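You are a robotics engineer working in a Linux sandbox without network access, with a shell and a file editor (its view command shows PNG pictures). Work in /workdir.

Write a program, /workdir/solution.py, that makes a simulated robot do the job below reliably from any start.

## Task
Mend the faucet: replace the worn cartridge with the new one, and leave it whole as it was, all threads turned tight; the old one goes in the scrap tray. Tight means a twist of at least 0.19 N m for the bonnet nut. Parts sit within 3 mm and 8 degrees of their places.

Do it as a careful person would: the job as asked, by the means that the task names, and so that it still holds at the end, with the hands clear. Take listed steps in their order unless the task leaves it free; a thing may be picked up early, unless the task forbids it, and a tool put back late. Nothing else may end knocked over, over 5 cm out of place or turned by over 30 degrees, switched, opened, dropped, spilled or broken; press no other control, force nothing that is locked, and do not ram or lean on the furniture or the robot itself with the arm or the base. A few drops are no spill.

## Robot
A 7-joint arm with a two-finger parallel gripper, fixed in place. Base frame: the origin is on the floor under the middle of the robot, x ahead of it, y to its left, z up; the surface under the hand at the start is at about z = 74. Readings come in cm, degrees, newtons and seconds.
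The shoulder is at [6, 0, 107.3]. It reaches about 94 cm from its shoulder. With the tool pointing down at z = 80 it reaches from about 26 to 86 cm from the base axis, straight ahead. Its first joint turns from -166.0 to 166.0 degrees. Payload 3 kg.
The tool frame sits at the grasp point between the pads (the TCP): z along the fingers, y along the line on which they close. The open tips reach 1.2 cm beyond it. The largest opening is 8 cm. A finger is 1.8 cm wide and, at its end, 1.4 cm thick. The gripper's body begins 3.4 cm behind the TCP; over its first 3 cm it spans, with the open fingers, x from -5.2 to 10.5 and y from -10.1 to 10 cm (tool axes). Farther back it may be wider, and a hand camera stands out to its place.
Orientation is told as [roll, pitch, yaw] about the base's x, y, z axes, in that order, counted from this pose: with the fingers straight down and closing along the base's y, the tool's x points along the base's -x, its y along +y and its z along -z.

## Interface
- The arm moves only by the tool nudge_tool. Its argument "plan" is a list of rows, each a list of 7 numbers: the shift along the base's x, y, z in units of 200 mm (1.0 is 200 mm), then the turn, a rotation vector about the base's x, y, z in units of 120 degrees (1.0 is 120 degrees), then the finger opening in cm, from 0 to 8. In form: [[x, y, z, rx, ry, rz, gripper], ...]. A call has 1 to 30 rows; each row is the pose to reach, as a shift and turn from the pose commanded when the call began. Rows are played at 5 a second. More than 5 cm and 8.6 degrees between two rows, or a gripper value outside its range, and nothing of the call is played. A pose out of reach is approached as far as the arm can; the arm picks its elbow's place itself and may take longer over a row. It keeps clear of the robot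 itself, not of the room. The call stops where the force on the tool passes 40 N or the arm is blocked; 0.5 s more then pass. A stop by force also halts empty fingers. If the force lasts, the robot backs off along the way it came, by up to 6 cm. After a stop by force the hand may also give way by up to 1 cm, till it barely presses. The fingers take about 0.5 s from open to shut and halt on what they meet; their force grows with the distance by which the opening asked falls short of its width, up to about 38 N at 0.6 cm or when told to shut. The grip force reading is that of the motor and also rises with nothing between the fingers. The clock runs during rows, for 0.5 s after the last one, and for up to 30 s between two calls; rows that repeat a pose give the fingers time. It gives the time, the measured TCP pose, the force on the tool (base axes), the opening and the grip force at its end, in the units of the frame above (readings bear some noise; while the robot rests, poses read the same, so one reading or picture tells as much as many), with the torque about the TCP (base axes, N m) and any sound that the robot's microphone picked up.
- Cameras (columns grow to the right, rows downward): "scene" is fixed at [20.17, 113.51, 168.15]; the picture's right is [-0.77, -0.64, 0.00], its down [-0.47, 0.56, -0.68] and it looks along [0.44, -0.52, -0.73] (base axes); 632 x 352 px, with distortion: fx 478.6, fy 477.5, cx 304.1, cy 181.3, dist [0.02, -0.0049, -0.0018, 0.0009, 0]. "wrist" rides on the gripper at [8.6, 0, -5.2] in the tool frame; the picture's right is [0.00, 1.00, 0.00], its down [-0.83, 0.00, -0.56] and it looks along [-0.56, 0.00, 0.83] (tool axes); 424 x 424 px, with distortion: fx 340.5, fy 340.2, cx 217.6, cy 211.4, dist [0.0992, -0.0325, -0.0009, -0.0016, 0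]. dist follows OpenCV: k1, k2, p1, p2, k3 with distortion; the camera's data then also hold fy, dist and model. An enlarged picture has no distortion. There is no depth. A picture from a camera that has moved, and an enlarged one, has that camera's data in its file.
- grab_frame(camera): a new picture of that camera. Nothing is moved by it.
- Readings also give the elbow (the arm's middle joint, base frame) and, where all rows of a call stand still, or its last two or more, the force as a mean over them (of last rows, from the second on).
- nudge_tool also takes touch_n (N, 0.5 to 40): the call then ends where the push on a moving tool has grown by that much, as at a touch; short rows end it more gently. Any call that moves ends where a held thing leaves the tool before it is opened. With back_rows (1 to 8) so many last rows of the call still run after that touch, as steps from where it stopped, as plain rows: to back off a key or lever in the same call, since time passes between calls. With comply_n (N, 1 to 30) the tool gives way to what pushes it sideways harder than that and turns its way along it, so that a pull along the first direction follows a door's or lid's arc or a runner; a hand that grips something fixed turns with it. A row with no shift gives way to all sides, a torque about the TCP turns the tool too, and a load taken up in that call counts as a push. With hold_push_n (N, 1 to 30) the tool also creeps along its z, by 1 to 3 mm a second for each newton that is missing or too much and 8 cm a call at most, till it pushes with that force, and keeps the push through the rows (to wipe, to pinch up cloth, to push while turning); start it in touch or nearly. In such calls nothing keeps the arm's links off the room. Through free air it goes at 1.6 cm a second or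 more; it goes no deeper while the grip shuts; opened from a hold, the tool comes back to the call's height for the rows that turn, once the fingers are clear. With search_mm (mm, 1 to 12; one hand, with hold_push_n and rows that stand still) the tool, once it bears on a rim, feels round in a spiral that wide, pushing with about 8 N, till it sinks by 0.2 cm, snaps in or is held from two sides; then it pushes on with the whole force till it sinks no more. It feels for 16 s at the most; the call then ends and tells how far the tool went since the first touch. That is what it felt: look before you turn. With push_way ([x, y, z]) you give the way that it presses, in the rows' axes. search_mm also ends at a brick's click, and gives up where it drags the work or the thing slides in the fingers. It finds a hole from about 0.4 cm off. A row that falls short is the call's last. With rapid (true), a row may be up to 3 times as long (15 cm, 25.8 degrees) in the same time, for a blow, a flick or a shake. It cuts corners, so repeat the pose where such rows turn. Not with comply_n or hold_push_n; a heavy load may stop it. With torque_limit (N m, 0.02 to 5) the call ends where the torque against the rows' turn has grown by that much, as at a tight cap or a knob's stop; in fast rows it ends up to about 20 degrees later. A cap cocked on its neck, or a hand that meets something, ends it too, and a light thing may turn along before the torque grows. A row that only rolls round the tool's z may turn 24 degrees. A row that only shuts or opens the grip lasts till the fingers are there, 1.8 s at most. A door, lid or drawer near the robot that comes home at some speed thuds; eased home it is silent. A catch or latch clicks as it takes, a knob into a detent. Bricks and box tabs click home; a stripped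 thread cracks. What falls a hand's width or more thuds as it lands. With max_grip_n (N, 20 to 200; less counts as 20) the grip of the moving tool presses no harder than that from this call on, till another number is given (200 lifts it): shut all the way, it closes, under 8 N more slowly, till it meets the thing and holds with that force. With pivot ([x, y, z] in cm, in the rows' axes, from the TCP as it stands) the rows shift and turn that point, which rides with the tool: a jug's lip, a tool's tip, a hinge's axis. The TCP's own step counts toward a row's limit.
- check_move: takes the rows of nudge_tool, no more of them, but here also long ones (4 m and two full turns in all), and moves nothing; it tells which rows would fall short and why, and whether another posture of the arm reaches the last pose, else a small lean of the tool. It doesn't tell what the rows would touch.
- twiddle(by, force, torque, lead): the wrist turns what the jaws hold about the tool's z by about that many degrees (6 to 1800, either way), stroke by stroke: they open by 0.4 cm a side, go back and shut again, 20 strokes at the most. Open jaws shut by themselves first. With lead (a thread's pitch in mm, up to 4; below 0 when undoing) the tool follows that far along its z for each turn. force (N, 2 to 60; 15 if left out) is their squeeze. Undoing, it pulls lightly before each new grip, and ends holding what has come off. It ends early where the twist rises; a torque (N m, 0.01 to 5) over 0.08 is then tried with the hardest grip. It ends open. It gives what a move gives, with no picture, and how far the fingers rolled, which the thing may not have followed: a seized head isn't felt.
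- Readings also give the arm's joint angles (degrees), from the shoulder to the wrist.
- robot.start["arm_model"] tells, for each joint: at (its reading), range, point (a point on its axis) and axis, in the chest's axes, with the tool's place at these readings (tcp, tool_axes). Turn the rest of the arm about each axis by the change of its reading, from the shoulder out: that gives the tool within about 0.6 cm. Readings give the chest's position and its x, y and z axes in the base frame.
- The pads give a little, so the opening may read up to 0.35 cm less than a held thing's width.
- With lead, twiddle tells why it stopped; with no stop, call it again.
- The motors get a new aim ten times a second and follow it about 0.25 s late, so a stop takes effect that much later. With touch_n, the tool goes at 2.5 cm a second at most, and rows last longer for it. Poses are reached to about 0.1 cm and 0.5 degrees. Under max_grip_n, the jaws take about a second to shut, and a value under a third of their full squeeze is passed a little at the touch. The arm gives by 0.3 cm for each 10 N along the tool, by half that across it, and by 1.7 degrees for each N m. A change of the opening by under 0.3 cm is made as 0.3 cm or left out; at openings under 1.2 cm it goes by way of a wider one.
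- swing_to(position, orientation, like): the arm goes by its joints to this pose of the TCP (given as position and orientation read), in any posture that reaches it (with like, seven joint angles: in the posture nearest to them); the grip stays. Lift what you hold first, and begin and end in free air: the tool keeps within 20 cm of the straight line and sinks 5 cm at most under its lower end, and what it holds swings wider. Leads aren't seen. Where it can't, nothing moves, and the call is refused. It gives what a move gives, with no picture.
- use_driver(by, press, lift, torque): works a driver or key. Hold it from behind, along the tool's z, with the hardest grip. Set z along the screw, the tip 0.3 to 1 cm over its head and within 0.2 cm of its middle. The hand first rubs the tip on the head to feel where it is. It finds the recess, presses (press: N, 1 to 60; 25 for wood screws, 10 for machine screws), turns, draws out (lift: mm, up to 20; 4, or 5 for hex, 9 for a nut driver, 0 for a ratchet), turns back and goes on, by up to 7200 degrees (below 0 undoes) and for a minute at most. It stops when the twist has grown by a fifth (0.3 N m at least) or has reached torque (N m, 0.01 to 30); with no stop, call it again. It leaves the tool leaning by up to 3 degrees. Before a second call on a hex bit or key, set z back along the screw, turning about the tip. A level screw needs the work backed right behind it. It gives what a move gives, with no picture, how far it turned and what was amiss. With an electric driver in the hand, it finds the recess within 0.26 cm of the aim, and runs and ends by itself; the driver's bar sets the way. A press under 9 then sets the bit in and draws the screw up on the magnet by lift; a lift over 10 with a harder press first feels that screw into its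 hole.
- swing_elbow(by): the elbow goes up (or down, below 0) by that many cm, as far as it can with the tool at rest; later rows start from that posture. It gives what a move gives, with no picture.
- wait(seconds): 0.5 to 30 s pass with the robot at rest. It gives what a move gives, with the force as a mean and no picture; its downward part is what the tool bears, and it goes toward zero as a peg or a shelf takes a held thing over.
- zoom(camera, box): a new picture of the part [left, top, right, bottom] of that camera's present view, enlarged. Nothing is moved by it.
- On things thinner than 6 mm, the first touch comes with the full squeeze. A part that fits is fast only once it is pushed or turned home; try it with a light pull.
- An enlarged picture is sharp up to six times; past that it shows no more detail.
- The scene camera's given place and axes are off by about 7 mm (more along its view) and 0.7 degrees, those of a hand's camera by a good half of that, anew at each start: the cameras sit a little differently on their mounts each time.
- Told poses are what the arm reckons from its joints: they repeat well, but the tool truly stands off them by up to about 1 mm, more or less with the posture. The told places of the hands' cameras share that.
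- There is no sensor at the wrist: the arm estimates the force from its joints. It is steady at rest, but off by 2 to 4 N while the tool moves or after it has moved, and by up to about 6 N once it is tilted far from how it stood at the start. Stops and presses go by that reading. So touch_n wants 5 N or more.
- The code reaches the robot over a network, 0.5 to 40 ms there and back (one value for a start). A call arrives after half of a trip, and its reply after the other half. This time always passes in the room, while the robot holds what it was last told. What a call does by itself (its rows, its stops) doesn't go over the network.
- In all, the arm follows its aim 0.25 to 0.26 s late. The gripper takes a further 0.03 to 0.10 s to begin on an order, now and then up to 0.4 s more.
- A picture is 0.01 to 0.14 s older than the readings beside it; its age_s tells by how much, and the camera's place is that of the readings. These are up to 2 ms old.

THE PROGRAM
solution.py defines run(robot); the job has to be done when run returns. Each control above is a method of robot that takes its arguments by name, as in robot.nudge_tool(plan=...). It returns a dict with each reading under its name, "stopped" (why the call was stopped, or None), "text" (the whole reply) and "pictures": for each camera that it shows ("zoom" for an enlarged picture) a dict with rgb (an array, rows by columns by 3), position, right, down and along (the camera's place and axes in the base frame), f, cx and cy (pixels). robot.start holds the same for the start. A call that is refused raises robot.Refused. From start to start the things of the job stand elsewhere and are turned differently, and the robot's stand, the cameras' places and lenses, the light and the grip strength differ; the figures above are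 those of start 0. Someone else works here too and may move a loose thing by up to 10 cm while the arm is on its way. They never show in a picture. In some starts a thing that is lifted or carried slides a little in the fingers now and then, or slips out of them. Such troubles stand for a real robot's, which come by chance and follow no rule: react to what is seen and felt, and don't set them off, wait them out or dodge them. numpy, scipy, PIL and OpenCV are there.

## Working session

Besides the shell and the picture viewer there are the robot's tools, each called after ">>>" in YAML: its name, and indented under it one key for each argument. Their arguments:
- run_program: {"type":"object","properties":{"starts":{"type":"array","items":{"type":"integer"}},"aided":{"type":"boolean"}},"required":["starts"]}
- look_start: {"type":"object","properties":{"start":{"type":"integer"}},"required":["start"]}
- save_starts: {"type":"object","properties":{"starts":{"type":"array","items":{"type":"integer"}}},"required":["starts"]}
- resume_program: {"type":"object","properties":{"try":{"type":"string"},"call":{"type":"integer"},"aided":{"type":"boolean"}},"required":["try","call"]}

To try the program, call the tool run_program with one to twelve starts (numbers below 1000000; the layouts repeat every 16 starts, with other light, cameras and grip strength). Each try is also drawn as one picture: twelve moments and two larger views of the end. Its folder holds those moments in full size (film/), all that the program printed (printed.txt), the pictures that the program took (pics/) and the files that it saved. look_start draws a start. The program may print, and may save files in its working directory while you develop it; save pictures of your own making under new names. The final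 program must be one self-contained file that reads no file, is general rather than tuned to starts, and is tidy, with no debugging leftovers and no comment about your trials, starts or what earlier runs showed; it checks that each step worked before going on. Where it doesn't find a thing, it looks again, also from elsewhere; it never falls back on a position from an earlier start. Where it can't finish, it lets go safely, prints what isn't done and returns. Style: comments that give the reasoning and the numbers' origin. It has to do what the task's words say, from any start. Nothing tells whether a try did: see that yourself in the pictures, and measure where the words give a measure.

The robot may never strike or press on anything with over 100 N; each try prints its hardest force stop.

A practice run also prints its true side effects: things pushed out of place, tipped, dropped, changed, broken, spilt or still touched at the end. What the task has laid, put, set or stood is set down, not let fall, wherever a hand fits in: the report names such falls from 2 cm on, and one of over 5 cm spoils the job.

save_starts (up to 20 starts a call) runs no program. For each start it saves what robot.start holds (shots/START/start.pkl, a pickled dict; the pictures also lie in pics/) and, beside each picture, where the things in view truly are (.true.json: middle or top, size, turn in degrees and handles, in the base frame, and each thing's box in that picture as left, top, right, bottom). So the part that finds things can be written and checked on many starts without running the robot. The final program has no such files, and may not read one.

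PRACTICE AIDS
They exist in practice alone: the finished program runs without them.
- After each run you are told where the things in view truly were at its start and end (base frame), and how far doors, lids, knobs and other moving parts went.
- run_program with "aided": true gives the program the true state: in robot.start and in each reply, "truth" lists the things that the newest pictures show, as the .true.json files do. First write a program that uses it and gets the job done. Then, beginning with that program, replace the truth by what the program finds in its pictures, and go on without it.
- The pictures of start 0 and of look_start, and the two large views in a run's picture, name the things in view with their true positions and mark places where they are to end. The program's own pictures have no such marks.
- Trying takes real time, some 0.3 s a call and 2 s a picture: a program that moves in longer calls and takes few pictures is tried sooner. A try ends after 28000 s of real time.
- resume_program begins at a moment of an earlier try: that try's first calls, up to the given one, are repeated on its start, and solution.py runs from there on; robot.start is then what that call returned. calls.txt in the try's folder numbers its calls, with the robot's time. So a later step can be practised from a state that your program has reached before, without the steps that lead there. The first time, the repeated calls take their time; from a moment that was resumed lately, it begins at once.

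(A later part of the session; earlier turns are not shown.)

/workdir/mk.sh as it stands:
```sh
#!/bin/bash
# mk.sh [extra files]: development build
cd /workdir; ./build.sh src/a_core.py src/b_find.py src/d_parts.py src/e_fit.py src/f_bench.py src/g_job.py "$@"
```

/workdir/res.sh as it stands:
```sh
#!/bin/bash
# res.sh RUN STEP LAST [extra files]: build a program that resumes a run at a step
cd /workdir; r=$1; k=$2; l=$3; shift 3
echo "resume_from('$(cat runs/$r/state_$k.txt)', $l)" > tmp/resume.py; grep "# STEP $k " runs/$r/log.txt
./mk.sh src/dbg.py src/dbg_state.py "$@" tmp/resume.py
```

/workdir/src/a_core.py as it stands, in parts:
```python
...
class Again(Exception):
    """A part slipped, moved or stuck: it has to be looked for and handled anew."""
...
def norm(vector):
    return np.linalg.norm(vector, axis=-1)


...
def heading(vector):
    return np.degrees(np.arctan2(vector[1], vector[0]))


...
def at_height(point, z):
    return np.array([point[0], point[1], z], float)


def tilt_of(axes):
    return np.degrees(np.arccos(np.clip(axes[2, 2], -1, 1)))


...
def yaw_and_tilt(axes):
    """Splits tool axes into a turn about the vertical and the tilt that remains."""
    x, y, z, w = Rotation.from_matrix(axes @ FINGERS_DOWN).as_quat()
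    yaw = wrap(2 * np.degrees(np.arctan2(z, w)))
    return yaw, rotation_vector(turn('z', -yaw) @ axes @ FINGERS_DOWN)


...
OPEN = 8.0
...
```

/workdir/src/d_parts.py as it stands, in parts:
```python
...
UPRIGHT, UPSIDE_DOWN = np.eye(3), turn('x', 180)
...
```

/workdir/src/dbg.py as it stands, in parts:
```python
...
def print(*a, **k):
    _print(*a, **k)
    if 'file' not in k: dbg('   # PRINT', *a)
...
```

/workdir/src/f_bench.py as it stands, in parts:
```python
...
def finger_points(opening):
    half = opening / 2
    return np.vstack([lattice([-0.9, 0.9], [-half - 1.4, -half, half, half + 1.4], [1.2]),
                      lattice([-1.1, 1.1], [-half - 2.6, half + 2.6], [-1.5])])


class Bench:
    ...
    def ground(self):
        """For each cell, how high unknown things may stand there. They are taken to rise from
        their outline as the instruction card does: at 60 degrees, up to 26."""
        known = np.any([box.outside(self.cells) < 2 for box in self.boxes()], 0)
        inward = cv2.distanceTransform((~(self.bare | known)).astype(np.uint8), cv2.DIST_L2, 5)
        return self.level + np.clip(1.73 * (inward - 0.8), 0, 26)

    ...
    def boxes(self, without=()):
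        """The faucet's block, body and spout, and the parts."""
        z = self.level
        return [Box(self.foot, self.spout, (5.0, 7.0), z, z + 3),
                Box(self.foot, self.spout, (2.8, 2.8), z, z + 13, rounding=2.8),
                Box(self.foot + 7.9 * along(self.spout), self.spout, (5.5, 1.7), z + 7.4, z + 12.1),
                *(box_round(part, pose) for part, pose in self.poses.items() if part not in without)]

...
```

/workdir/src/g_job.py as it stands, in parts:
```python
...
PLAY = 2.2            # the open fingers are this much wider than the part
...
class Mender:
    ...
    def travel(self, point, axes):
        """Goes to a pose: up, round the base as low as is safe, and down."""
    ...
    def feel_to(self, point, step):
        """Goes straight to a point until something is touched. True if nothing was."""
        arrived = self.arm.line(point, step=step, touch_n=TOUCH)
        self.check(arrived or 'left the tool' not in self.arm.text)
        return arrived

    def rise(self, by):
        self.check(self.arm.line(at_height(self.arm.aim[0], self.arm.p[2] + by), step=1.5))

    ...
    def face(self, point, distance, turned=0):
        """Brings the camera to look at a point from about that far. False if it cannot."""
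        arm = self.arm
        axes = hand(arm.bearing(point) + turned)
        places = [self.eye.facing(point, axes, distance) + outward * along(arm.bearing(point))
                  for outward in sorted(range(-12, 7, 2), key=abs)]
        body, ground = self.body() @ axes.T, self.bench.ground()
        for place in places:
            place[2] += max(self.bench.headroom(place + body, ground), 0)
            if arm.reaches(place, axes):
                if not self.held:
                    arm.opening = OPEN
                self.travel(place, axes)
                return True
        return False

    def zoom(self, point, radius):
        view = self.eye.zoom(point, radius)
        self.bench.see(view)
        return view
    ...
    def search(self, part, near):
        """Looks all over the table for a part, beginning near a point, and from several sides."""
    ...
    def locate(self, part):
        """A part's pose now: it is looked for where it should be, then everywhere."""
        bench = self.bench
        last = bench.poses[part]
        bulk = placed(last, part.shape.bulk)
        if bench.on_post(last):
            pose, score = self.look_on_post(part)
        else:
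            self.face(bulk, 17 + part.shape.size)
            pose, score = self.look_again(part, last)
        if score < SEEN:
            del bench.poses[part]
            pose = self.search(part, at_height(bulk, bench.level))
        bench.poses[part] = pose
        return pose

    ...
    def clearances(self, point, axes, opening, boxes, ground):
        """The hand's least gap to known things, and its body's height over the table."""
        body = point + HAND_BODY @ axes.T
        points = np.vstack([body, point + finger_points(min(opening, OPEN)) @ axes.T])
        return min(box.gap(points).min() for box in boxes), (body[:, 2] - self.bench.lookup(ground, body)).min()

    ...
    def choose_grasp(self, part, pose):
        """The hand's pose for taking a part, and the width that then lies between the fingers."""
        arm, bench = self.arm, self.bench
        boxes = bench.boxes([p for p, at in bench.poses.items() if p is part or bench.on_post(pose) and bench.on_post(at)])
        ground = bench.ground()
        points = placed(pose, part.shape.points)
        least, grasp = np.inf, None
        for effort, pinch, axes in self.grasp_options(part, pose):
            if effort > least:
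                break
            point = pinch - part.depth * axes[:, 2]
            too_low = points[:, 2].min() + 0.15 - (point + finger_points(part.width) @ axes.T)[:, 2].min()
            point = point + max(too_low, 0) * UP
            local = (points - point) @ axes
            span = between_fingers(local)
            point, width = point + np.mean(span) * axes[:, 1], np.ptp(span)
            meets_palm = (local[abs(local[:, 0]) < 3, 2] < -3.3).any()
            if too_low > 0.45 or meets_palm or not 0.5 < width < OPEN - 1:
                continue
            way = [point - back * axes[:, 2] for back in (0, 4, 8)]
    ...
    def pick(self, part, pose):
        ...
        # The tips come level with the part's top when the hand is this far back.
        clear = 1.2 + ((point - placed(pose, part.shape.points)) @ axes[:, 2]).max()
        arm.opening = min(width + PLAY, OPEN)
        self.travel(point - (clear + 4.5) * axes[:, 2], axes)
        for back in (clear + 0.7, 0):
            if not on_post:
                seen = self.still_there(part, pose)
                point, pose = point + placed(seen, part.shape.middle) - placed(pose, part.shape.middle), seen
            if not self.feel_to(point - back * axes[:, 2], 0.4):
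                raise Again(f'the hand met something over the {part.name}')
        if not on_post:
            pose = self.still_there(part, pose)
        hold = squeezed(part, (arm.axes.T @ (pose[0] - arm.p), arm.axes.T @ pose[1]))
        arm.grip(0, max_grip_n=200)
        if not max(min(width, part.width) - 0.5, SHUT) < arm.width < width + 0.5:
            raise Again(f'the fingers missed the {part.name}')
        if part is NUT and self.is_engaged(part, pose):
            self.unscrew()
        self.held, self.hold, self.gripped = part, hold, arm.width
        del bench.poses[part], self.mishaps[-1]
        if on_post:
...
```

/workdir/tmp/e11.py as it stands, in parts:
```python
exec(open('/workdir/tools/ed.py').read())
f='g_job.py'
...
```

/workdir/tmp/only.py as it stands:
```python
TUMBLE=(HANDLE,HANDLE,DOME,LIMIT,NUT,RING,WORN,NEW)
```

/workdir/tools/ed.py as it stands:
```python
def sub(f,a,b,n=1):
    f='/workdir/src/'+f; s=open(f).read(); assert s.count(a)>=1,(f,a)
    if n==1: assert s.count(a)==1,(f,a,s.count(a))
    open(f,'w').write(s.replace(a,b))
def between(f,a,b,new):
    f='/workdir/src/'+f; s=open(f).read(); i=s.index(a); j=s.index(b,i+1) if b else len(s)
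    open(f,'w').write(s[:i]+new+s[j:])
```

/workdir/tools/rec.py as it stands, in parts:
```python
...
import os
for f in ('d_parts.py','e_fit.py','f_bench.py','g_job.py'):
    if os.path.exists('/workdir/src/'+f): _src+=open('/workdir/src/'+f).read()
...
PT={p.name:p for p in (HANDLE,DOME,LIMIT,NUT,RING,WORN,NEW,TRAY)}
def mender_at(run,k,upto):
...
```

View /workdir/runs/041_start95/film.png

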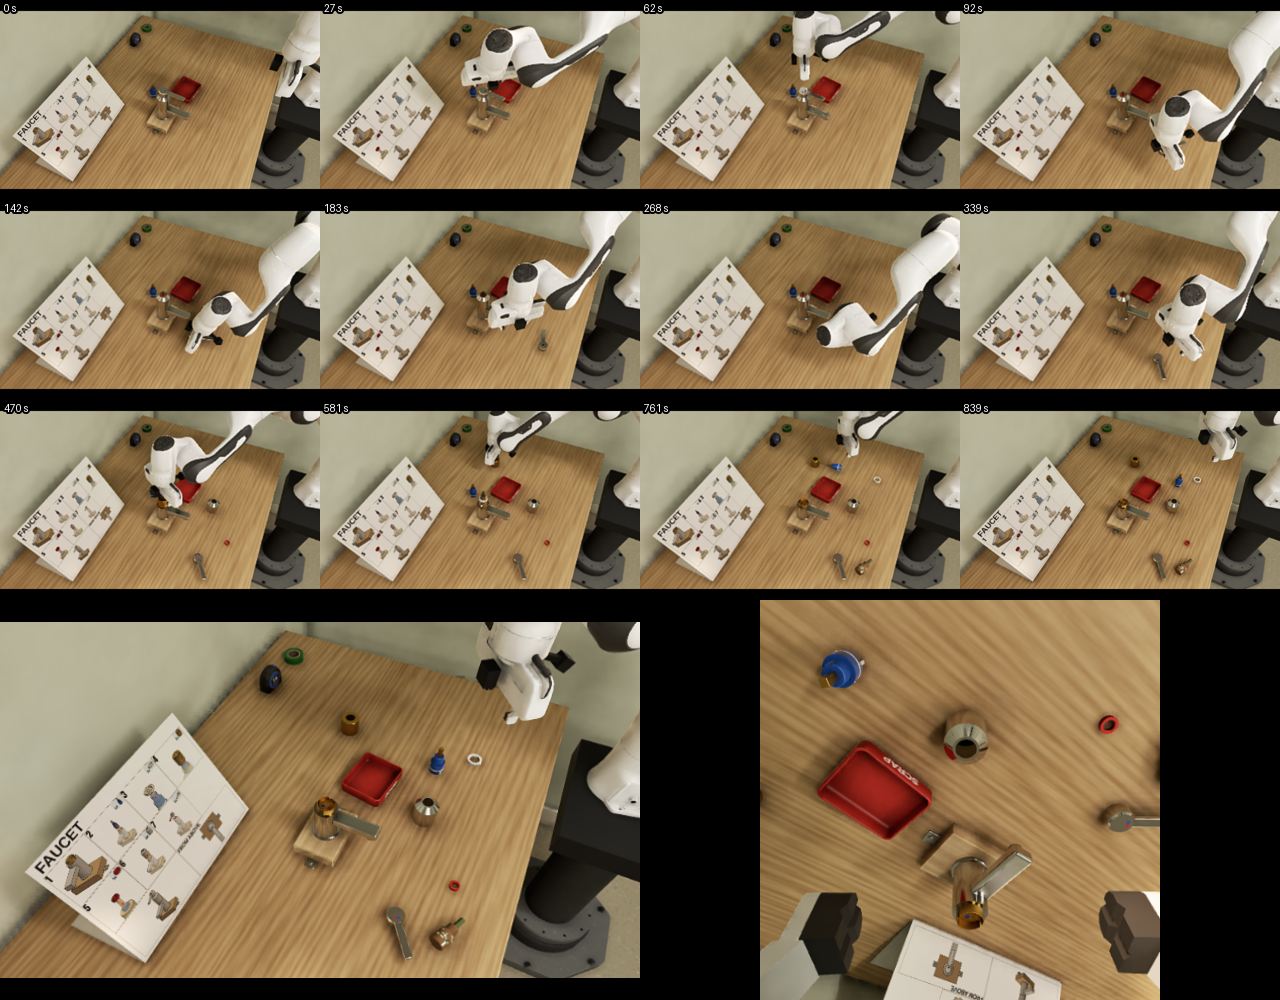

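```bash
cd /workdir && cat > tmp/e12.py <<'EOF'
exec(open('/workdir/tools/ed.py').read())
f='g_job.py'
sub(f,'''            del bench.poses[part]
            pose = self.search(part, at_height(bulk, bench.level))
''','''            bench.poses[part] = (at_height(bulk, bench.level), UPRIGHT)
            pose = self.search(part, bench.poses[part][0])
''')
sub(f,'''                if not self.held:
                    arm.opening = OPEN
                self.travel(place, axes)
                return True
''','''                if not self.held:
                    arm.opening = OPEN
                try:
                    self.travel(place, axes)
                except Again:
                    if not arm.fell_short or self.held or arm.opening < OPEN:
                        raise     # for a look, nearly there will do
                return True
''')
sub(f,'''            too_low = points[:, 2].min() + 0.15 - (point + finger_points(part.width) @ axes.T)[:, 2].min()''',
'''            too_low = points[:, 2].min() + 0.15 - (point + finger_points(part.width + PLAY) @ axes.T)[:, 2].min()''')
EOF
python tmp/e12.py; cat > tmp/c3.py <<'EOF'
exec(open('/workdir/tools/rec.py').read())
m,V=mender_at('041_start93',2,250); v=[v for v in V if v.info][-1]; part=PT[v.info[0]]; pose=v.info[1]; arm,bench=m.arm,m.bench
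bench.poses[part]=pose
print(v.n,part.name,pose[0],tilt_of(pose[1]),heading(pose[1][:,2]))
for k in range(5):
    point,axes,w=m.choose_grasp(part,pose); 
    print(point,'%.0f'%yaw_and_tilt(axes)[0],yaw_and_tilt(axes)[1].round(),'%.2f'%w,m.clearances(point,axes,w+PLAY,bench.boxes([part]),bench.ground()))
    m.mishaps+=[(point,axes)]*2
EOF
python tmp/c3.py; cat src/b_find.py src/e_fit.py
```

```text
250 handle [65.63 19.06 75.98] 90.70848088500789 -87.92536187071319
[65.27 18.4  76.9 ] 93 [-22.  -5.   0.] 4.00 (np.float64(0.5121364727964806), np.float64(2.049607974867371))
[65.54 18.21 76.5 ] 95 [-12. -25.  -0.] 4.00 (np.float64(-0.2824004185167647), np.float64(0.8495868293903044))
[65.83 18.05 76.54] -83 [13. 44. -0.] 4.56 (np.float64(-0.2604177151212935), np.float64(0.7501951299405505))
[65.57 18.25 77.  ] 63 [-19. -21.   0.] 4.78 (np.float64(1.9201737474447498), np.float64(1.7176795737613588))
[65.23 18.23 76.87] -70 [21.  9.  0.] 4.37 (np.float64(0.2830630111125094), np.float64(1.9332101047500458))


# ------------------------------------------- finding the faucet by its mark
# The handle's top bears a blue and a red square side by side.

MARK_HEIGHT = 20.79       # over the table, on the whole faucet
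MARK_PITCH, MARK_AREA = 0.6, 0.33


def find_marks(view, z, slack=1.5):
    """Pairs of a blue and a red patch that have the mark's size, within a factor of slack."""
    def squares(mask):
        return [p for p in patches(view, mask, z) if slack ** -2.5 < p[2] / MARK_AREA < slack ** 2]
    reds = squares(is_red(view.rgb))
    return [(np.array([blue[0], red[0]]), np.array([blue[1], red[1]]))
            for blue in squares(is_blue(view.rgb)) for red in reds
            if 1 / slack < norm(blue[1] - red[1]) / MARK_PITCH < slack]


def nearest_mark(view, point, within, slack=1.3):
    marks = [m for m in find_marks(view, point[2], slack) if norm(m[1].mean(0) - point) < within]
    return min(marks, key=lambda m: norm(m[1].mean(0) - point), default=None)


def fit_mount(eye, sightings, squares):
    """Fits the camera's place on the hand and the mark's place to all sightings of the mark."""
    def mount(x):
        return eye.told[0] + x[:3], eye.told[1] @ rotation(x[3:6])

    def misses(x):
        offset, axes = mount(x)
        out = []
        for view, pixels in sightings:
            p, tool = view.tool
            seen = ((x[6:].reshape(2, 3) - p) @ tool - offset) @ axes
            out.append(seen[:, :2] - (pixels - view.centre) / view.f * seen[:, 2:])
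        return np.ravel(out)

    def residuals(x):
        # Weights: a sighting is good to 0.02; the mount is told to about 0.7 and 0.5 degrees;
        # the two squares lie level; their height is known to about 1.
        return np.r_[misses(x) / 0.02, x[:3] / 0.7, x[3:6] / 0.5, (x[8] - x[11]) / 0.02, x[8] - squares[0, 2]]

    x = least_squares(residuals, np.r_[np.zeros(6), squares.ravel()]).x
    x = least_squares(residuals, x, loss='soft_l1', f_scale=2).x
    return mount(x), x[6:].reshape(2, 3), np.sqrt(np.mean(misses(x) ** 2))


def calibrate(arm, eye, squares):
    """Looks at the mark from all round. Returns the two squares' places, or None if it is no mark.

    Turning and leaning the hand show where the camera sits across its view, sightings near the
    picture's edges show where it sits along it, and near against far views tell a turned
    camera from a shifted one."""
    guess = squares
    sightings = []
    plan = [(0, 0, 24, 0, 0), (0, 20, 17, 0, 0), (0, 0, 15, 0, 0), (0, 0, 15, 0.4, 0), (0, 0, 15, -0.4, 0),
            (0, 0, 14, 0, -0.4), (-80, 0, 15, 0, 0), (90, 0, 15, 0.4, 0), (90, 20, 17, -0.4, 0), (90, -20, 17, 0, 0),
            (180, 0, 15, 0, 0), (180, -20, 17, 0, 0), (180, -10, 26, 0, 0)]
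    for wrist, lean, distance, right, down in plan:
        mark = squares.mean(0)
        bearing = arm.bearing(mark)
        axes = hand(bearing + wrist, lean)
        point = eye.facing(mark, axes, distance, right, down)
        point[2] = max(point[2], mark[2] + 5)      # fingers and camera stay over the handle
        point = next((p for p in (point - back * along(bearing) for back in range(7))
                      if arm.reaches(p, axes)), None)
        if point is None or not arm.arc(point, axes, settle=2):
            continue
        spread = 3.0 if len(sightings) < 7 else 1.5
        view = eye.zoom(mark, spread)
        seen = nearest_mark(view, mark, spread)
        if seen is not None:
            sightings.append((view, seen[0]))
            (eye.offset, eye.axes), squares, miss = fit_mount(eye, sightings, guess)
        elif not sightings and distance < 17:
            break
    if len(sightings) >= 9 and miss < 0.05 and abs(squares[0, 2] - guess[0, 2]) < 3:
        return squares
    eye.offset, eye.axes = eye.told
    return None


def find_faucet(robot, arm, eye):
    """Sweeps the table with the wrist camera, first where the scene camera points."""
    level = TABLE + MARK_HEIGHT
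    scene = robot.start['pictures']['scene']
    hint = View(scene, *told_pose(scene)).on_level([scene['cx'], scene['cy']], TABLE)
    arm.line(at_height(arm.p, max(arm.p[2], level + 14)))
    for radius, distance in ((70, 28), (50, 28), (74, 20)):
        for swing in (0, 18, -18, 36, -36, 54, -54):
            bearing = arm.bearing(hint) + swing
            axes = hand(bearing)
            if not arm.arc(eye.facing(arm.around(bearing, radius, level), axes, distance), axes, settle=1):
                continue
            for _, squares in find_marks(eye.look(), level, slack=2.2):
                mark = squares.mean(0)
                closer = nearest_mark(eye.zoom(mark, 3.0), mark, 2.0) if arm.radius(mark) < 84 else None
                if closer is not None:
                    squares = calibrate(arm, eye, closer[1])
                    if squares is not None:
                        return squares
                    break
    raise Trouble('the faucet was not found')


# ------------------------------------------------- fitting shapes to pictures
# A pose is (place of the foot's middle, axes). Chrome mirrors the table, so parts are
# recognised by their edges, and colour only says where to look.

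def placed(pose, points):
    return pose[0] + points @ pose[1].T


def behind_fingers(view, points, margin=0.0):
    """Which points lie in the fingers or behind them, as the camera sees it."""
    rays = view.origin + unit(points - view.origin)[..., None, :] * np.arange(8, 14, 0.25)[:, None]
    x, y, z = np.moveaxis((rays - view.tool[0]) @ view.tool[1], -1, 0)
    beside = abs(y) - view.width / 2
    within = (beside > -margin) & (beside < 2.0 - 0.5 * z + margin) & (abs(x) < 1.1 + margin) & (z < 1.3 + margin)
    return (within & (np.arange(8, 14, 0.25) < norm(points - view.origin)[..., None])).any(-1)


def unhidden(view, shape, pose, points):
    """Which of a body's points are hidden neither by itself, the fingers nor a known other body."""
    toward = unit((view.origin - pose[0]) @ pose[1] - points)
    rays = points[:, None] + toward[:, None] * np.arange(0.1, 8, 0.12)[:, None]
    blocked = shape.contains(rays)
    for other, (place, axes) in view.others:
        blocked |= other.contains((placed(pose, rays) - place) @ axes)
    return ~blocked.any(1) & ~behind_fingers(view, placed(pose, points))


def visible_edges(view, shape, pose):
    """The edge points that the view should show, with their pixels and the normals there."""
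    points, directions = shape.edges((view.origin - pose[0]) @ pose[1])
    keep = unhidden(view, shape, pose, points)
    pixels = view.project(placed(pose, points[keep]))
    ahead = view.project(placed(pose, points[keep] + 0.01 * directions[keep])) - pixels
    return points[keep], pixels, unit(ahead)[:, ::-1] * [1, -1]


def edge_field(view, blur):
    """Each pixel's contrast, squared, along twice the angle of its gradient: light-to-dark and
    dark-to-light then count alike. Logarithms take out the light, and hue counts 2.5-fold."""
    if blur not in view.fields:
        logs = np.log(cv2.GaussianBlur(view.rgb.astype(np.float32), (0, 0), blur) + 15)
        logs += 1.5 * (logs - logs.mean(-1, keepdims=True))
        dx, dy = (cv2.Sobel(logs, -1, *order) * blur / 3 for order in ((1, 0), (0, 1)))
        view.fields[blur] = np.stack([(dx * dx - dy * dy).sum(-1), (2 * dx * dy).sum(-1)], -1)
    return view.fields[blur]


def doubled(normals):
    return np.stack([normals[..., 0] ** 2 - normals[..., 1] ** 2, 2 * normals.prod(-1)], -1)


def contrast_across(field, pixels, normals):
    values = sample(field, pixels)
    return (values * doubled(normals)).sum(-1), norm(values)


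def share_found(found, pixels, normals):
    """Averages how well edge points were found. Points that fall together count once, and the
    mean is a geometric one over two directions, so that one long line is not enough."""
    def size(weights):
        return np.sqrt(np.maximum(np.maximum(weights.sum(-1), 0) ** 2 - norm(weights @ doubled(normals)) ** 2, 0))
    if len(pixels) < 12:
        return np.zeros(found.shape[:-1])
    apart = np.ptp(pixels, axis=0).max() / 40
    weights = 1 / np.exp(-(norm(pixels[:, None] - pixels) / apart) ** 2).sum(1)
    return size(found * weights) / (size(weights) + 1e-9)


FAINT = 0.2 ** 2     # the squared contrast of strong wood grain


def match_edges(view, shape, pose, window):
    """For each visible edge point: how far off (cm) the picture's edge lies, and how surely."""
    points, pixels, normals = visible_edges(view, shape, pose)
    shown = view.shows(pixels, 4)
    points, pixels, normals = points[shown], pixels[shown], normals[shown]
    scale = view.f / norm(placed(pose, shape.middle) - view.origin)
    spread = max(window * scale, 0.8)
    steps = np.arange(-2.5 * spread - 1, 2.5 * spread + 1, 0.5)
    across, total = contrast_across(edge_field(view, 1.0), pixels[:, None] + normals[:, None] * steps[:, None],
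                                    normals[:, None])
    across = np.maximum(2 * across - total, 0)        # none is left of an edge 30 degrees askew
    before, here, after = across[:, :-2], across[:, 1:-1], across[:, 2:]
    peaks = steps[1:-1] + 0.25 * (after - before) / np.maximum(2 * here - before - after, 1e-9)
    odds = ((here > before) & (here >= after)) * here / (here + FAINT) * np.exp(-0.5 * (peaks / spread) ** 2)
    return points, normals / scale, (odds * peaks).sum(1) / (odds.sum(1) + 1e-9) / scale, odds.max(1)


def fit(views, shape, guess, slack, frame=np.eye(3), reach=0.4):
    """Moves a pose until the shape's edges lie on those in the views. Returns it with the share
    of edges that were found. slack: how far it may shift along and turn about frame's axes."""
    pivot = placed(guess, shape.middle)

    def moved(x):
        spin = rotation(frame @ x[3:])
        return pivot + frame @ x[:3] + spin @ (guess[0] - pivot), spin @ guess[1]

    x = np.zeros(6)
    for window in np.geomspace(reach, 0.035, 12):
        pose = moved(x)
        rows, misses = [np.diag(1 / np.array(slack, float))], [-x / slack]
        for view in views:
            points, normals, offsets, sureness = match_edges(view, shape, pose, window)
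            pixels = view.project(placed(pose, points))
            slopes = np.stack([((view.project(placed(moved(x + 1e-3 * change), points)) - pixels) * normals).sum(-1)
                               for change in np.eye(6)], -1) / 1e-3
            weight = np.sqrt(sureness) / (2 * window)       # neighbours err alike, hence the 2
            rows.append(slopes * weight[:, None])
            misses.append(offsets * weight)
        x += np.linalg.lstsq(np.vstack(rows), np.concatenate(misses), rcond=None)[0]
    pose = moved(x)
    shares_found = []
    for view in views:
        points, normals, _, sureness = match_edges(view, shape, pose, 0.05)
        shares_found.append(share_found(sureness, view.project(placed(pose, points)), unit(normals)))
    return pose, np.mean(shares_found)


def coloured(view, colour, wood):
    if colour not in view.fields:
        tints = tint(cv2.GaussianBlur(view.rgb, (0, 0), 1)) - wood
        view.fields[colour] = COLOURS[colour](*np.moveaxis(tints, -1, 0)).astype(np.float32)
    return view.fields[colour]


def colour_scores(view, part, wood, axes, places):
    """For each place, 1 if enough of the part's surface would show its colour, else less."""
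    skin = part.shape.skin[::len(part.shape.skin) // 80 + 1]
    skin = skin[unhidden(view, part.shape, (places.mean(0), axes), skin)]
    pixels = view.project(places[:, None] + skin @ axes.T)
    share = sample(coloured(view, part.colour, wood), pixels).sum(1) / np.maximum(view.shows(pixels).sum(1), 5)
    return np.clip(share / part.coloured, 0, 1)


def edge_scores(view, shape, axes, places):
    """For each place, how well the shape's edges agree with the view's, to within about 0.2."""
    points, pixels, normals = visible_edges(view, shape, (places.mean(0), axes))
    every = len(points) // 100 + 1
    points, pixels, normals = points[::every], pixels[::every], normals[::every]
    blur = max(1.0, round(0.09 * view.f / norm(places.mean(0) - view.origin)))
    across, total = contrast_across(edge_field(view, blur), view.project(places[:, None] + points @ axes.T), normals)
    return share_found(across / (total + FAINT), pixels, normals)


def recognise(views, part, wood, options, slack, frame=np.eye(3), tries=8, whole=False):
    """Tries the part at all options, which are (axes, places), fits the most promising ones and
    returns the best pose with its score from 0 to 1. Colour counts if the wood's tint is given.
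    With whole, all of the part has to be in view."""
    def likelihood(axes, places):
        if wood is None:
            return np.ones(len(places))
        colour = np.mean([colour_scores(view, part, wood, axes, places) for view in views], 0)
        points = places[:, None] + part.shape.creases[0][::12] @ axes.T
        return colour * np.mean([view.shows(view.project(points)) for view in views], (0, 2)) ** 2 if whole else colour

    rough = []
    for axes, places in options:
        scores = sum(edge_scores(view, part.shape, axes, places) for view in views) * likelihood(axes, places)
        rough.append((scores.max(), (places[scores.argmax()], axes)))
    rough.sort(key=lambda entry: -entry[0])
    fits = []
    for _, guess in rough[:tries]:
        pose, found = fit(views, part.shape, guess, slack, frame, reach=0.25)
        fits.append((pose, found * likelihood(pose[1], pose[0][None])[0]))
    return max(fits, key=lambda entry: entry[1])


def find_tray(view, wood, point):
    """The pose of the tray near a point on the table, and a score by its size. Its footprint is
    what looks red both at the level of its floor and at that of its rim."""
    cells = point + grid(12, 12, 0, step=0.2).reshape(121, 121, 3)
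    red = coloured(view, TRAY.colour, wood)
    inside = sample(red, view.project(cells)) * sample(red, view.project(cells + TRAY.shape.height * UP)) > 0.5
    _, labels = cv2.connectedComponents(cv2.morphologyEx(inside.astype(np.uint8), cv2.MORPH_OPEN, np.ones((5, 5))))
    if not labels.any():
        return (point, UPRIGHT), 0.0
    largest = labels == np.bincount(labels[labels > 0]).argmax()
    middle, size, angle = cv2.minAreaRect(cells[largest][:, :2].astype(np.float32))
    misfit = abs(np.sort(size)[::-1] + 0.2 - 2 * TRAY.shape.boxes[0, 1, :2]).max()
    return (at_height(middle, point[2]), turn('z', angle + 90 * (size[0] < size[1]))), 1 - misfit / 2


def best_spin(view, shape, pose, span):
    """Turns a pose about its own axis to where lugs and stem agree best with the view. Their
    edges lie close together, so a fit alone may settle on the wrong ones."""
    def agreement(angle):
        points, _, _, sureness = match_edges(view, shape, (pose[0], pose[1] @ turn('z', angle)), 0.025)
        on_boxes = ((points[:, None] >= shape.boxes[:, 0]) & (points[:, None] <= shape.boxes[:, 1])).all(-1).any(-1)
        return sureness[on_boxes].sum() / (on_boxes.sum() + 10)
    angles = np.arange(-span, span, 1.0)
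    scores = np.convolve([agreement(angle) for angle in angles], [1, 2, 3, 2, 1], 'same')
    return pose[0], pose[1] @ turn('z', angles[scores.argmax()])


def grid(*spans, step=0.3):
    """Offsets along x, y and z, each within its span either way."""
    lines = [step * np.arange(-round(span / step), round(span / step) + 1) for span in spans]
    return np.stack(np.meshgrid(*lines), -1).reshape(-1, 3)


def as_option(pose):
    return pose[1], pose[0][None]


def resting(part, point, within):
    """Options for a part that rests on the level of a point, its bulk within a distance of it."""
    options = []
    for axes in part.rests:
        body = part.shape.points @ axes.T
        options.append((axes, point - at_height(body.mean(0), body[:, 2].min()) + grid(within, within, 0)))
    return options


def blobs(view, part, wood, level):
    """Points on the table where a patch of the part's colour and size lies, the plainest first."""
    size = part.shape.radius
    cells = view.on_level(view.centre, level + size / 2) + grid(30, 30, 0, step=0.25).reshape(241, 241, 3)
    pixels = view.project(cells)
    seen = view.shows(pixels) & ~behind_fingers(view, cells, 0.4)

    def blurred(colour, spread):
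        return cv2.GaussianBlur(sample(coloured(view, colour, wood), pixels) * seen, (0, 0), spread * size / 0.25)
    standing_out = (blurred(part.colour, 0.7) - 1.3 * blurred(part.colour, 1.8)) * (0.2 + blurred('wood', 1.8))
    peaks = (standing_out == cv2.dilate(standing_out, np.ones((17, 17)))) & (standing_out > 0.015)
    return [at_height(cell, level) for cell in cells[peaks][np.argsort(-standing_out[peaks])]]
```

```bash
cd /workdir && cat > tmp/e13.py <<'EOF'
exec(open('/workdir/tools/ed.py').read())
f='g_job.py'
sub(f,'''                    if not arm.fell_short or self.held or arm.opening < OPEN:
                        raise     # for a look, nearly there will do
''','''                    if not (arm.fell_short and arm.opening == OPEN):      # for a look, nearly there will do
                        raise
''')
EOF
python tmp/e13.py; ./res.sh 041_start93 2 2 src/t_tumble.py tmp/only.py; sed -n '/^23[2-9] /p;/^24[0-2] /p' runs/041_start93/log.txt | cut -c1-110
```

```text
   # STEP 2 call 194
built 1824 lines
232 grip<pick<bring<_trial<one {'max_grip_n': 200} t 425.8 p [53.76, 18.9, 76.44] o [-0.5, -15.0, -66.3] e [0.
233 follow<line<draw_back<pick<bring<_trial<one  t 427.2 p [53.1, 20.28, 82.21] o [-0.3, -15.0, -66.3] e [-0.0
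234 zoom<measure_load<g<set_down<park<bring<_trial zoom {'camera': 'wrist', 'box': [63, 118, 368, 424]}
235 follow<travel<set_down<park<bring<_trial<one  t 429.9 p [53.98, 25.85, 86.58] o [-0.4, -3.9, -9.1] e [-0.2
236 check<travel<set_down<park<bring<_trial<one {'seconds': 1.0} t 431.5 p [54.01, 25.83, 86.59] o [-0.3, -3.9
237 grip<back_off<bring<_trial<one  t 432.8 p [54.01, 25.83, 86.59] o [-0.3, -3.9, -9.2] e [ 0.03 -0.02  0.01]
238 follow<line<back_off<bring<_trial<one  t 434.3 p [53.72, 25.93, 90.54] o [-0.3, -3.9, -9.2] e [-0.02  0.04
239 follow<travel<face<locate<bring<_trial<one  t 436.9 p [52.15, 23.52, 90.31] o [-0.1, -0.2, 26.8] e [-0.03 
240 zoom<zoom<look_again<g<locate<bring<_trial zoom {'camera': 'wrist', 'box': [100, 93, 336, 330]}
241 follow<travel<face<search<locate<bring<_trial  t 439.0 p [50.03, 22.46, 91.92] o [-0.1, 0.0, 27.3] e [ 0.0
242 look<search<locate<bring<_trial<one grab_frame {'camera': 'wrist'}
```

>>> resume_program:
  try: "041_start93"
  call: 239
  aided: true

```text
start 93: the program ran to its end; ended at 437 s after 0 calls; force stops 0; side effects: none; picture: runs/042_start93/film.png
truly, at the start (base frame, cm): new cartridge middle [71.6, 21.1, 78.1], turned 133.0 degrees; faucet handle middle [66.4, 40.0, 93.2], turned -90.0 degrees; trim dome middle [70.0, 40.0, 88.7], turned -90.0 degrees; scrap tray top [71.0, 7.0, 74.4], turned -90.0 degrees; scrap tray middle [71.0, 7.0, 75.5], turned -90.0 degrees
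truly, at the end (base frame, cm): new cartridge middle [71.9, 21.0, 78.1], turned 135.0 degrees; faucet handle middle [69.2, 17.9, 75.6], turned 2.0 degrees; trim dome middle [70.0, 40.0, 88.7], turned -90.0 degrees; worn cartridge middle [70.0, 40.0, 89.8], turned -90.0 degrees; scrap tray top [71.0, 7.0, 74.4], turned -90.0 degrees; scrap tray middle [71.0, 7.0, 75.5], turned -90.0 degrees
Traceback (most recent call last):
  File "solution.py", line 1749, in run
    real_run(spy)
    ~~~~~~~~^^^^^
  File "solution.py", line 1656, in run
    steps = list(mender.steps())
  File "solution.py", line 1770, in steps
    for k, (name, f) in enumerate(_steps(self)):
                        ~~~~~~~~~^^^^^^^^^^^^^^
  File "solution.py", line 1818, in _tsteps
    RNG = np.random.default_rng(int(abs(self.robot.start['pictures']['wrist']['f']) * 1000) if 'pictures' in self.robot.start else 1)
                                        ~~~~~~~~~~~~~~~~~~~~~~~~~~~~^^^^^^^^^
KeyError: 'wrist'
```

```bash
cd /workdir && sed -i "s/if 'pictures' in self.robot.start else 1/if 'wrist' in self.robot.start.get('pictures', {}) else 1/" src/t_tumble.py && ./res.sh 041_start93 2 2 src/t_tumble.py tmp/only.py
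```

```text
   # STEP 2 call 194
built 1824 lines
```

>>> resume_program:
  try: "041_start93"
  call: 239
  aided: true

```text
start 93: the program ran to its end; ended at 781 s after 125 calls; force stops 0; side effects: none; picture: runs/043_start93/film.png
truly, at the start (base frame, cm): new cartridge middle [71.6, 21.1, 78.1], turned 133.0 degrees; faucet handle middle [66.4, 40.0, 93.2], turned -90.0 degrees; trim dome middle [70.0, 40.0, 88.7], turned -90.0 degrees; scrap tray top [71.0, 7.0, 74.4], turned -90.0 degrees; scrap tray middle [71.0, 7.0, 75.5], turned -90.0 degrees
truly, at the end (base frame, cm): new cartridge middle [71.9, 21.0, 78.1], turned 135.0 degrees; limit ring middle [70.0, 40.0, 91.5], turned -90.0 degrees; faucet handle middle [52.3, 25.0, 75.3], turned -117.0 degrees; trim dome middle [70.0, 40.0, 88.7], turned -90.0 degrees; worn cartridge middle [70.0, 40.0, 89.8], turned -90.0 degrees; scrap tray top [71.1, 7.1, 74.4], turned -90.0 degrees
the hand met something over the handle; trying again
the faucet is mended
```

```bash
cd /workdir && grep -E "# (choose_grasp|choose_placing|PRINT|TUMBLED)|STOP" runs/043_start93/log.txt | sed -E 's/ e \[[^]]*\]//; s/ J \[[^]]*\]//' | cut -c1-200 | head -14; grep -B8 -m1 "PRINT the hand met" runs/043_start93/log.txt | sed -E 's/ e \[[^]]*\]//; s/ J \[[^]]*\]//' | cut -c1-200
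```

```text
   # choose_grasp handle [65.27 18.39 76.88] yaw 93 tilt [-22.03  -4.81   0.  ] w 4.00
275 follow<line<feel_to<pick<_trial<one {'touch_n': 7.0} t 680.4 p [65.28, 18.41, 76.9] o [-21.9, -4.5, 93.6] F [0.2, -1.5, 1.6] Tz 0.09 w 6.21 0.0 STOP stopped in row 8: the force on the tool changed
   # TUMBLED handle the hand met something over the handle
   # choose_grasp handle [65.3  18.38 76.78] yaw 93 tilt [-22.03  -4.78  -0.  ] w 4.00
284 follow<line<feel_to<pick<bring<_trial<one {'touch_n': 7.0} t 697.5 p [65.26, 18.47, 76.91] o [-22.2, -4.7, 93.8] F [-0.1, -1.0, 0.7] Tz 0.0 w 6.18 0.1 STOP stopped in row 8: the force on the tool 
   # PRINT the hand met something over the handle; trying again
   # choose_grasp handle [65.59 18.21 76.34] yaw 95 tilt [-12.38 -24.63   0.  ] w 4.00
   # choose_placing handle [56.18 23.51 74.7 ] tilt 22 hand yaw -72 tilt [-0. 43. -0.]
   # choose_placing handle [56.17 23.5  74.72] tilt 23 hand yaw -72 tilt [-0. 43. -0.]
303 follow<line<feel_to<set_down<park<bring<_trial {'touch_n': 7.0} t 732.8 p [56.25, 23.29, 75.51] o [0.2, 42.9, -72.3] F [0.6, -2.2, -1.6] Tz -0.04 w 3.67 43.2 STOP stopped in row 12: the force on t
   # PRINT stood handle
   # PRINT the faucet is mended
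   # choose_grasp handle [65.3  18.38 76.78] yaw 93 tilt [-22.03  -4.78  -0.  ] w 4.00
280 follow<travel<pick<bring<_trial<one  t 692.2 p [62.8, 17.74, 83.05] o [-22.2, -4.8, 93.8] F [1.0, -2.1, 0.1] Tz 0.07 w 6.21 0.0  
281 zoom<zoom<look_again<g<still_there<pick<bring zoom {'camera': 'wrist', 'box': [0, 0, 362, 362]}
   # look_again handle 0.52 at [69.29 17.93 75.36] tilt 90.9 yaw 2.4 err [ 0.09  0.03 -0.24] tilt 90
282 follow<line<feel_to<pick<bring<_trial<one {'touch_n': 7.0} t 694.9 p [64.23, 18.18, 79.54] o [-22.2, -4.8, 93.8] F [-0.2, -1.3, 0.2] Tz 0.13 w 6.21 0.0  
283 zoom<zoom<look_again<g<still_there<pick<bring zoom {'camera': 'wrist', 'box': [0, 0, 424, 424]}
   # look_again handle 0.55 at [69.3  17.96 75.35] tilt 90.7 yaw 2.4 err [ 0.1   0.06 -0.25] tilt 90
284 follow<line<feel_to<pick<bring<_trial<one {'touch_n': 7.0} t 697.5 p [65.26, 18.47, 76.91] o [-22.2, -4.7, 93.8] F [-0.1, -1.0, 0.7] Tz 0.0 w 6.18 0.1 STOP stopped in row 8: the force on the tool 
   # PRINT the hand met something over the handle; trying again
```

```bash
cd /workdir && cat > tmp/e14.py <<'EOF'
exec(open('/workdir/tools/ed.py').read())
f='g_job.py'
sub(f,'''            too_low = points[:, 2].min() + 0.15 - (point + finger_points(part.width + PLAY) @ axes.T)[:, 2].min()''',
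'''            too_low = lowest - (point + finger_points(part.width + PLAY) @ axes.T)[:, 2].min()''')
sub(f,'''        least, grasp = np.inf, None
''','''        lowest = max(points[:, 2].min(), bench.level) + 0.15      # for the fingertips
        least, grasp = np.inf, None
''')
sub(f,'''            if not self.feel_to(point - back * axes[:, 2], 0.4):
                raise Again(f'the hand met something over the {part.name}')
''','''            if not self.feel_to(point - back * axes[:, 2], 0.4):
                if norm(arm.p - point) > 0.3:
                    raise Again(f'the hand met something over the {part.name}')
                self.rise(0.1)      # that was the table
''')
EOF
python tmp/e14.py; ./mk.sh src/dbg.py src/dbg_state.py
```

```text
built 1790 lines
```

>>> run_program:
  starts: [96,97,98,99,100,101,102,103,104,105,106,107]
  aided: true

```text
start 96: the program ran to its end; ended at 897 s after 567 calls; force stops 0; side effects: none; picture: runs/044_start96/film.png
truly, at the start (base frame, cm): new cartridge middle [73.1, 33.8, 78.1], turned 94.0 degrees; faucet handle middle [61.4, 50.0, 93.2], turned -90.0 degrees; trim dome middle [65.0, 50.0, 88.7], turned -90.0 degrees; scrap tray top [53.7, 34.6, 74.4], turned 100.0 degrees
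truly, at the end (base frame, cm): faucet handle middle [61.4, 50.0, 93.3], turned -90.0 degrees; trim dome middle [65.0, 50.0, 88.7], turned -90.0 degrees; worn cartridge middle [53.7, 34.5, 78.5], turned -90.0 degrees; scrap tray top [53.7, 34.6, 74.4], turned 100.0 degrees; scrap tray middle [53.7, 34.6, 75.5], turned 100.0 degrees
the bonnet nut does not get tight; trying again
the bonnet nut holds 0.56 N m
the faucet is mended

start 97: the program ran to its end; ended at 738 s after 428 calls; force stops 0; side effects: none; picture: runs/044_start97/film.png
truly, at the start (base frame, cm): new cartridge middle [29.7, 50.8, 78.1], turned 50.0 degrees; faucet handle middle [20.0, 66.4, 93.2], turned 0.0 degrees; trim dome middle [20.0, 70.0, 88.7], turned 0.0 degrees; scrap tray top [35.9, 64.0, 74.4], turned -2.0 degrees; scrap tray middle [35.9, 64.0, 75.5], turned -2.0 degrees
truly, at the end (base frame, cm): faucet handle middle [20.0, 66.4, 93.3], turned 0.0 degrees; trim dome middle [20.0, 70.0, 88.7], turned 0.0 degrees; worn cartridge middle [35.7, 64.1, 78.5], turned 0.0 degrees; scrap tray top [35.9, 64.0, 74.4], turned -2.0 degrees
the bonnet nut holds 0.36 N m
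the limit ring is no longer where it was; trying again
the faucet is mended

start 98: the program ran to its end; ended at 1677 s after 1197 calls; force stops 0; side effects: none; picture: runs/044_start98/film.png
truly, at the start (base frame, cm): new cartridge middle [60.7, 14.9, 78.1], turned 143.0 degrees; faucet handle middle [61.4, 35.0, 93.2], turned -90.0 degrees; trim dome middle [65.0, 35.0, 88.7], turned -90.0 degrees; scrap tray top [66.0, 2.0, 74.4], turned -90.0 degrees
truly, at the end (base frame, cm): new cartridge middle [72.0, 18.1, 78.1], turned 78.0 degrees; pressure ring middle [50.1, 4.0, 74.4], turned -90.0 degrees; limit ring middle [38.1, 35.3, 74.4], turned -90.0 degrees; faucet handle middle [50.3, 49.5, 75.3], turned -92.0 degrees; bonnet nut middle [36.0, 46.1, 76.4], turned -170.0 degrees; trim dome middle [46.0, 20.1, 77.2], turned -90.0 degrees; worn cartridge middle [65.8, 2.0, 78.5], turned -95.0 degrees; scrap tray top [66.0, 2.0, 74.4], turned -90.0 degrees
the new cartridge slipped out of the fingers; trying again
the new cartridge did not get to its place. Not done: fit the new cartridge; fit the pressure ring; fit the bonnet nut; fit the limit ring; fit the dome; fit the handle; check the tray

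start 99: the program ran to its end; ended at 726 s after 415 calls; force stops 0; side effects: none; picture: runs/044_start99/film.png
truly, at the start (base frame, cm): new cartridge middle [62.4, 30.1, 78.1], turned -74.0 degrees; faucet handle middle [54.0, 46.9, 93.2], turned -45.0 degrees; trim dome middle [56.6, 49.5, 88.7], turned -45.0 degrees; scrap tray top [80.6, 26.9, 74.4], turned -45.0 degrees
truly, at the end (base frame, cm): faucet handle middle [54.0, 47.0, 93.3], turned -45.0 degrees; trim dome middle [56.6, 49.5, 88.7], turned -45.0 degrees; worn cartridge middle [80.6, 26.9, 78.5], turned -46.0 degrees; scrap tray top [80.6, 26.9, 74.4], turned -45.0 degrees
the bonnet nut holds 0.51 N m
the faucet is mended

start 100: the program ran to its end; ended at 865 s after 495 calls; force stops 0; side effects: none; picture: runs/044_start100/film.png
truly, at the start (base frame, cm): new cartridge middle [75.0, 35.0, 78.1], turned 143.0 degrees; faucet handle middle [61.4, 45.0, 93.2], turned -90.0 degrees; trim dome middle [65.0, 45.0, 88.7], turned -90.0 degrees; scrap tray top [66.0, 12.0, 74.4], turned -90.0 degrees
truly, at the end (base frame, cm): faucet handle middle [61.4, 45.0, 93.3], turned -90.0 degrees; trim dome middle [65.0, 45.0, 88.7], turned -95.0 degrees; worn cartridge middle [66.1, 12.0, 78.5], turned -90.0 degrees; scrap tray top [66.0, 12.0, 74.4], turned -90.0 degrees
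the bonnet nut slipped out of the fingers; trying again
the hand met something over the bonnet nut; trying again
the arm was stopped on its way; trying again
the bonnet nut holds 0.46 N m
the faucet is mended

start 101: the program ran to its end; ended at 1793 s after 1274 calls; force stops 0; side effects: none; picture: runs/044_start101/film.png
truly, at the start (base frame, cm): new cartridge middle [18.8, 62.4, 78.1], turned -89.0 degrees; faucet handle middle [0.0, 66.4, 93.2], turned 0.0 degrees; trim dome middle [0.0, 70.0, 88.7], turned 0.0 degrees; scrap tray top [33.0, 71.0, 74.4], turned 0.0 degrees
truly, at the end (base frame, cm): new cartridge middle [15.9, 60.0, 78.1], turned 0.0 degrees; pressure ring middle [-28.1, 60.0, 74.4], turned 0.0 degrees; limit ring middle [13.8, 47.9, 74.4], turned 0.0 degrees; faucet handle middle [-16.1, 62.2, 75.3], turned 0.0 degrees; bonnet nut middle [3.9, 42.0, 76.4], turned -54.0 degrees; trim dome middle [-12.2, 47.9, 77.2], turned 0.0 degrees; worn cartridge middle [33.0, 71.1, 78.5], turned 0.0 degrees; scrap tray top [33.0, 71.0, 74.4], turned 0.0 degrees
the new cartridge did not get to its place. Not done: fit the new cartridge; fit the pressure ring; fit the bonnet nut; fit the limit ring; fit the dome; fit the handle; check the tray

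start 102: the program ran to its end; ended at 1444 s after 904 calls; force stops 0; side effects: none; picture: runs/044_start102/film.png
truly, at the start (base frame, cm): new cartridge middle [12.8, 78.9, 78.1], turned 106.0 degrees; faucet handle middle [0.0, 66.4, 93.2], turned 0.0 degrees; trim dome middle [0.0, 70.0, 88.7], turned 0.0 degrees; scrap tray top [33.0, 71.0, 74.4], turned 0.0 degrees
truly, at the end (base frame, cm): faucet handle middle [0.0, 66.4, 93.3], turned 0.0 degrees; trim dome middle [0.0, 70.0, 88.7], turned 1.0 degrees; worn cartridge middle [33.0, 71.1, 78.5], turned 0.0 degrees; scrap tray top [33.0, 71.0, 74.4], turned 0.0 degrees
the new cartridge slipped out of the fingers; trying again
the new cartridge slipped out of the fingers; trying again
the hand met something over the new cartridge; trying again
the new cartridge met something on its way down; trying again
the bonnet nut holds 0.38 N m
the limit ring slipped out of the fingers; trying again
the faucet is mended

start 103: the program ran to its end; ended at 762 s after 436 calls; force stops 0; side effects: none; picture: runs/044_start103/film.png
truly, at the start (base frame, cm): new cartridge middle [54.3, 23.0, 78.1], turned -60.0 degrees; faucet handle middle [61.4, 40.0, 93.2], turned -90.0 degrees; trim dome middle [65.0, 40.0, 88.7], turned -90.0 degrees; scrap tray top [66.0, 7.0, 74.4], turned -90.0 degrees
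truly, at the end (base frame, cm): faucet handle middle [61.4, 40.0, 93.3], turned -90.0 degrees; trim dome middle [65.0, 40.0, 88.7], turned -90.0 degrees; worn cartridge middle [66.1, 7.0, 78.5], turned -90.0 degrees; scrap tray top [66.0, 7.0, 74.4], turned -90.0 degrees
the bonnet nut holds 0.45 N m
the limit ring is no longer where it was; trying again
the faucet is mended

start 104: the program ran to its end; ended at 721 s after 416 calls; force stops 0; side effects: none; picture: runs/044_start104/film.png
truly, at the start (base frame, cm): new cartridge middle [61.1, 48.6, 78.1], turned -154.0 degrees; faucet handle middle [46.9, 54.0, 93.2], turned -45.0 degrees; trim dome middle [49.5, 56.6, 88.7], turned -45.0 degrees; scrap tray top [73.5, 33.9, 74.4], turned -45.0 degrees
truly, at the end (base frame, cm): faucet handle middle [46.9, 54.0, 93.3], turned -45.0 degrees; trim dome middle [49.5, 56.6, 88.7], turned -45.0 degrees; worn cartridge middle [73.5, 34.0, 78.5], turned -45.0 degrees; scrap tray top [73.5, 33.9, 74.4], turned -45.0 degrees
the bonnet nut holds 0.32 N m
the faucet is mended

start 105: the program ran to its end; ended at 753 s after 435 calls; force stops 0; side effects: none; picture: runs/044_start105/film.png
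truly, at the start (base frame, cm): new cartridge middle [68.5, 32.4, 78.1], turned 165.0 degrees; faucet handle middle [61.4, 45.0, 93.2], turned -90.0 degrees; trim dome middle [65.0, 45.0, 88.7], turned -90.0 degrees; scrap tray top [66.0, 12.0, 74.4], turned -90.0 degrees
truly, at the end (base frame, cm): faucet handle middle [61.4, 45.0, 93.3], turned -90.0 degrees; trim dome middle [65.0, 45.0, 88.7], turned -90.0 degrees; worn cartridge middle [66.0, 12.0, 78.5], turned -90.0 degrees; scrap tray top [66.0, 12.0, 74.4], turned -90.0 degrees
the bonnet nut holds 0.44 N m
the limit ring slipped out of the fingers; trying again
the faucet is mended

start 106: the program ran to its end; ended at 1742 s after 1221 calls; force stops 0; side effects: none; picture: runs/044_start106/film.png
truly, at the start (base frame, cm): new cartridge middle [82.6, 31.4, 78.1], turned -119.0 degrees; faucet handle middle [66.4, 45.0, 93.2], turned -90.0 degrees; trim dome middle [70.0, 45.0, 88.7], turned -90.0 degrees; scrap tray top [71.0, 12.0, 74.4], turned -90.0 degrees
truly, at the end (base frame, cm): new cartridge middle [36.0, 30.0, 78.1], turned -89.0 degrees; pressure ring middle [38.0, 40.0, 74.4], turned -90.0 degrees; limit ring middle [46.0, 33.9, 74.4], turned -90.0 degrees; faucet handle middle [58.4, 28.0, 75.3], turned -90.0 degrees; bonnet nut middle [55.9, 15.9, 76.4], turned -174.0 degrees; trim dome middle [46.0, 56.0, 77.2], turned -90.0 degrees; worn cartridge middle [71.0, 11.9, 78.5], turned -90.0 degrees; scrap tray top [71.0, 12.0, 74.4], turned -90.0 degrees
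the new cartridge did not get to its place. Not done: fit the new cartridge; fit the pressure ring; fit the bonnet nut; fit the limit ring; fit the dome; fit the handle; check the tray

start 107: the program ran to its end; ended at 753 s after 421 calls; force stops 0; side effects: none; picture: runs/044_start107/film.png
truly, at the start (base frame, cm): new cartridge middle [58.2, 40.5, 78.1], turned 43.0 degrees; faucet handle middle [61.4, 45.0, 93.2], turned -90.0 degrees; trim dome middle [65.0, 45.0, 88.7], turned -90.0 degrees; scrap tray top [66.0, 12.0, 74.4], turned -90.0 degrees
truly, at the end (base frame, cm): faucet handle middle [61.4, 45.0, 93.3], turned -90.0 degrees; trim dome middle [65.0, 45.0, 88.7], turned -90.0 degrees; worn cartridge middle [65.8, 11.8, 78.5], turned -90.0 degrees; scrap tray top [66.0, 12.0, 74.4], turned -90.0 degrees
the bonnet nut holds 0.37 N m
the faucet is mended
```

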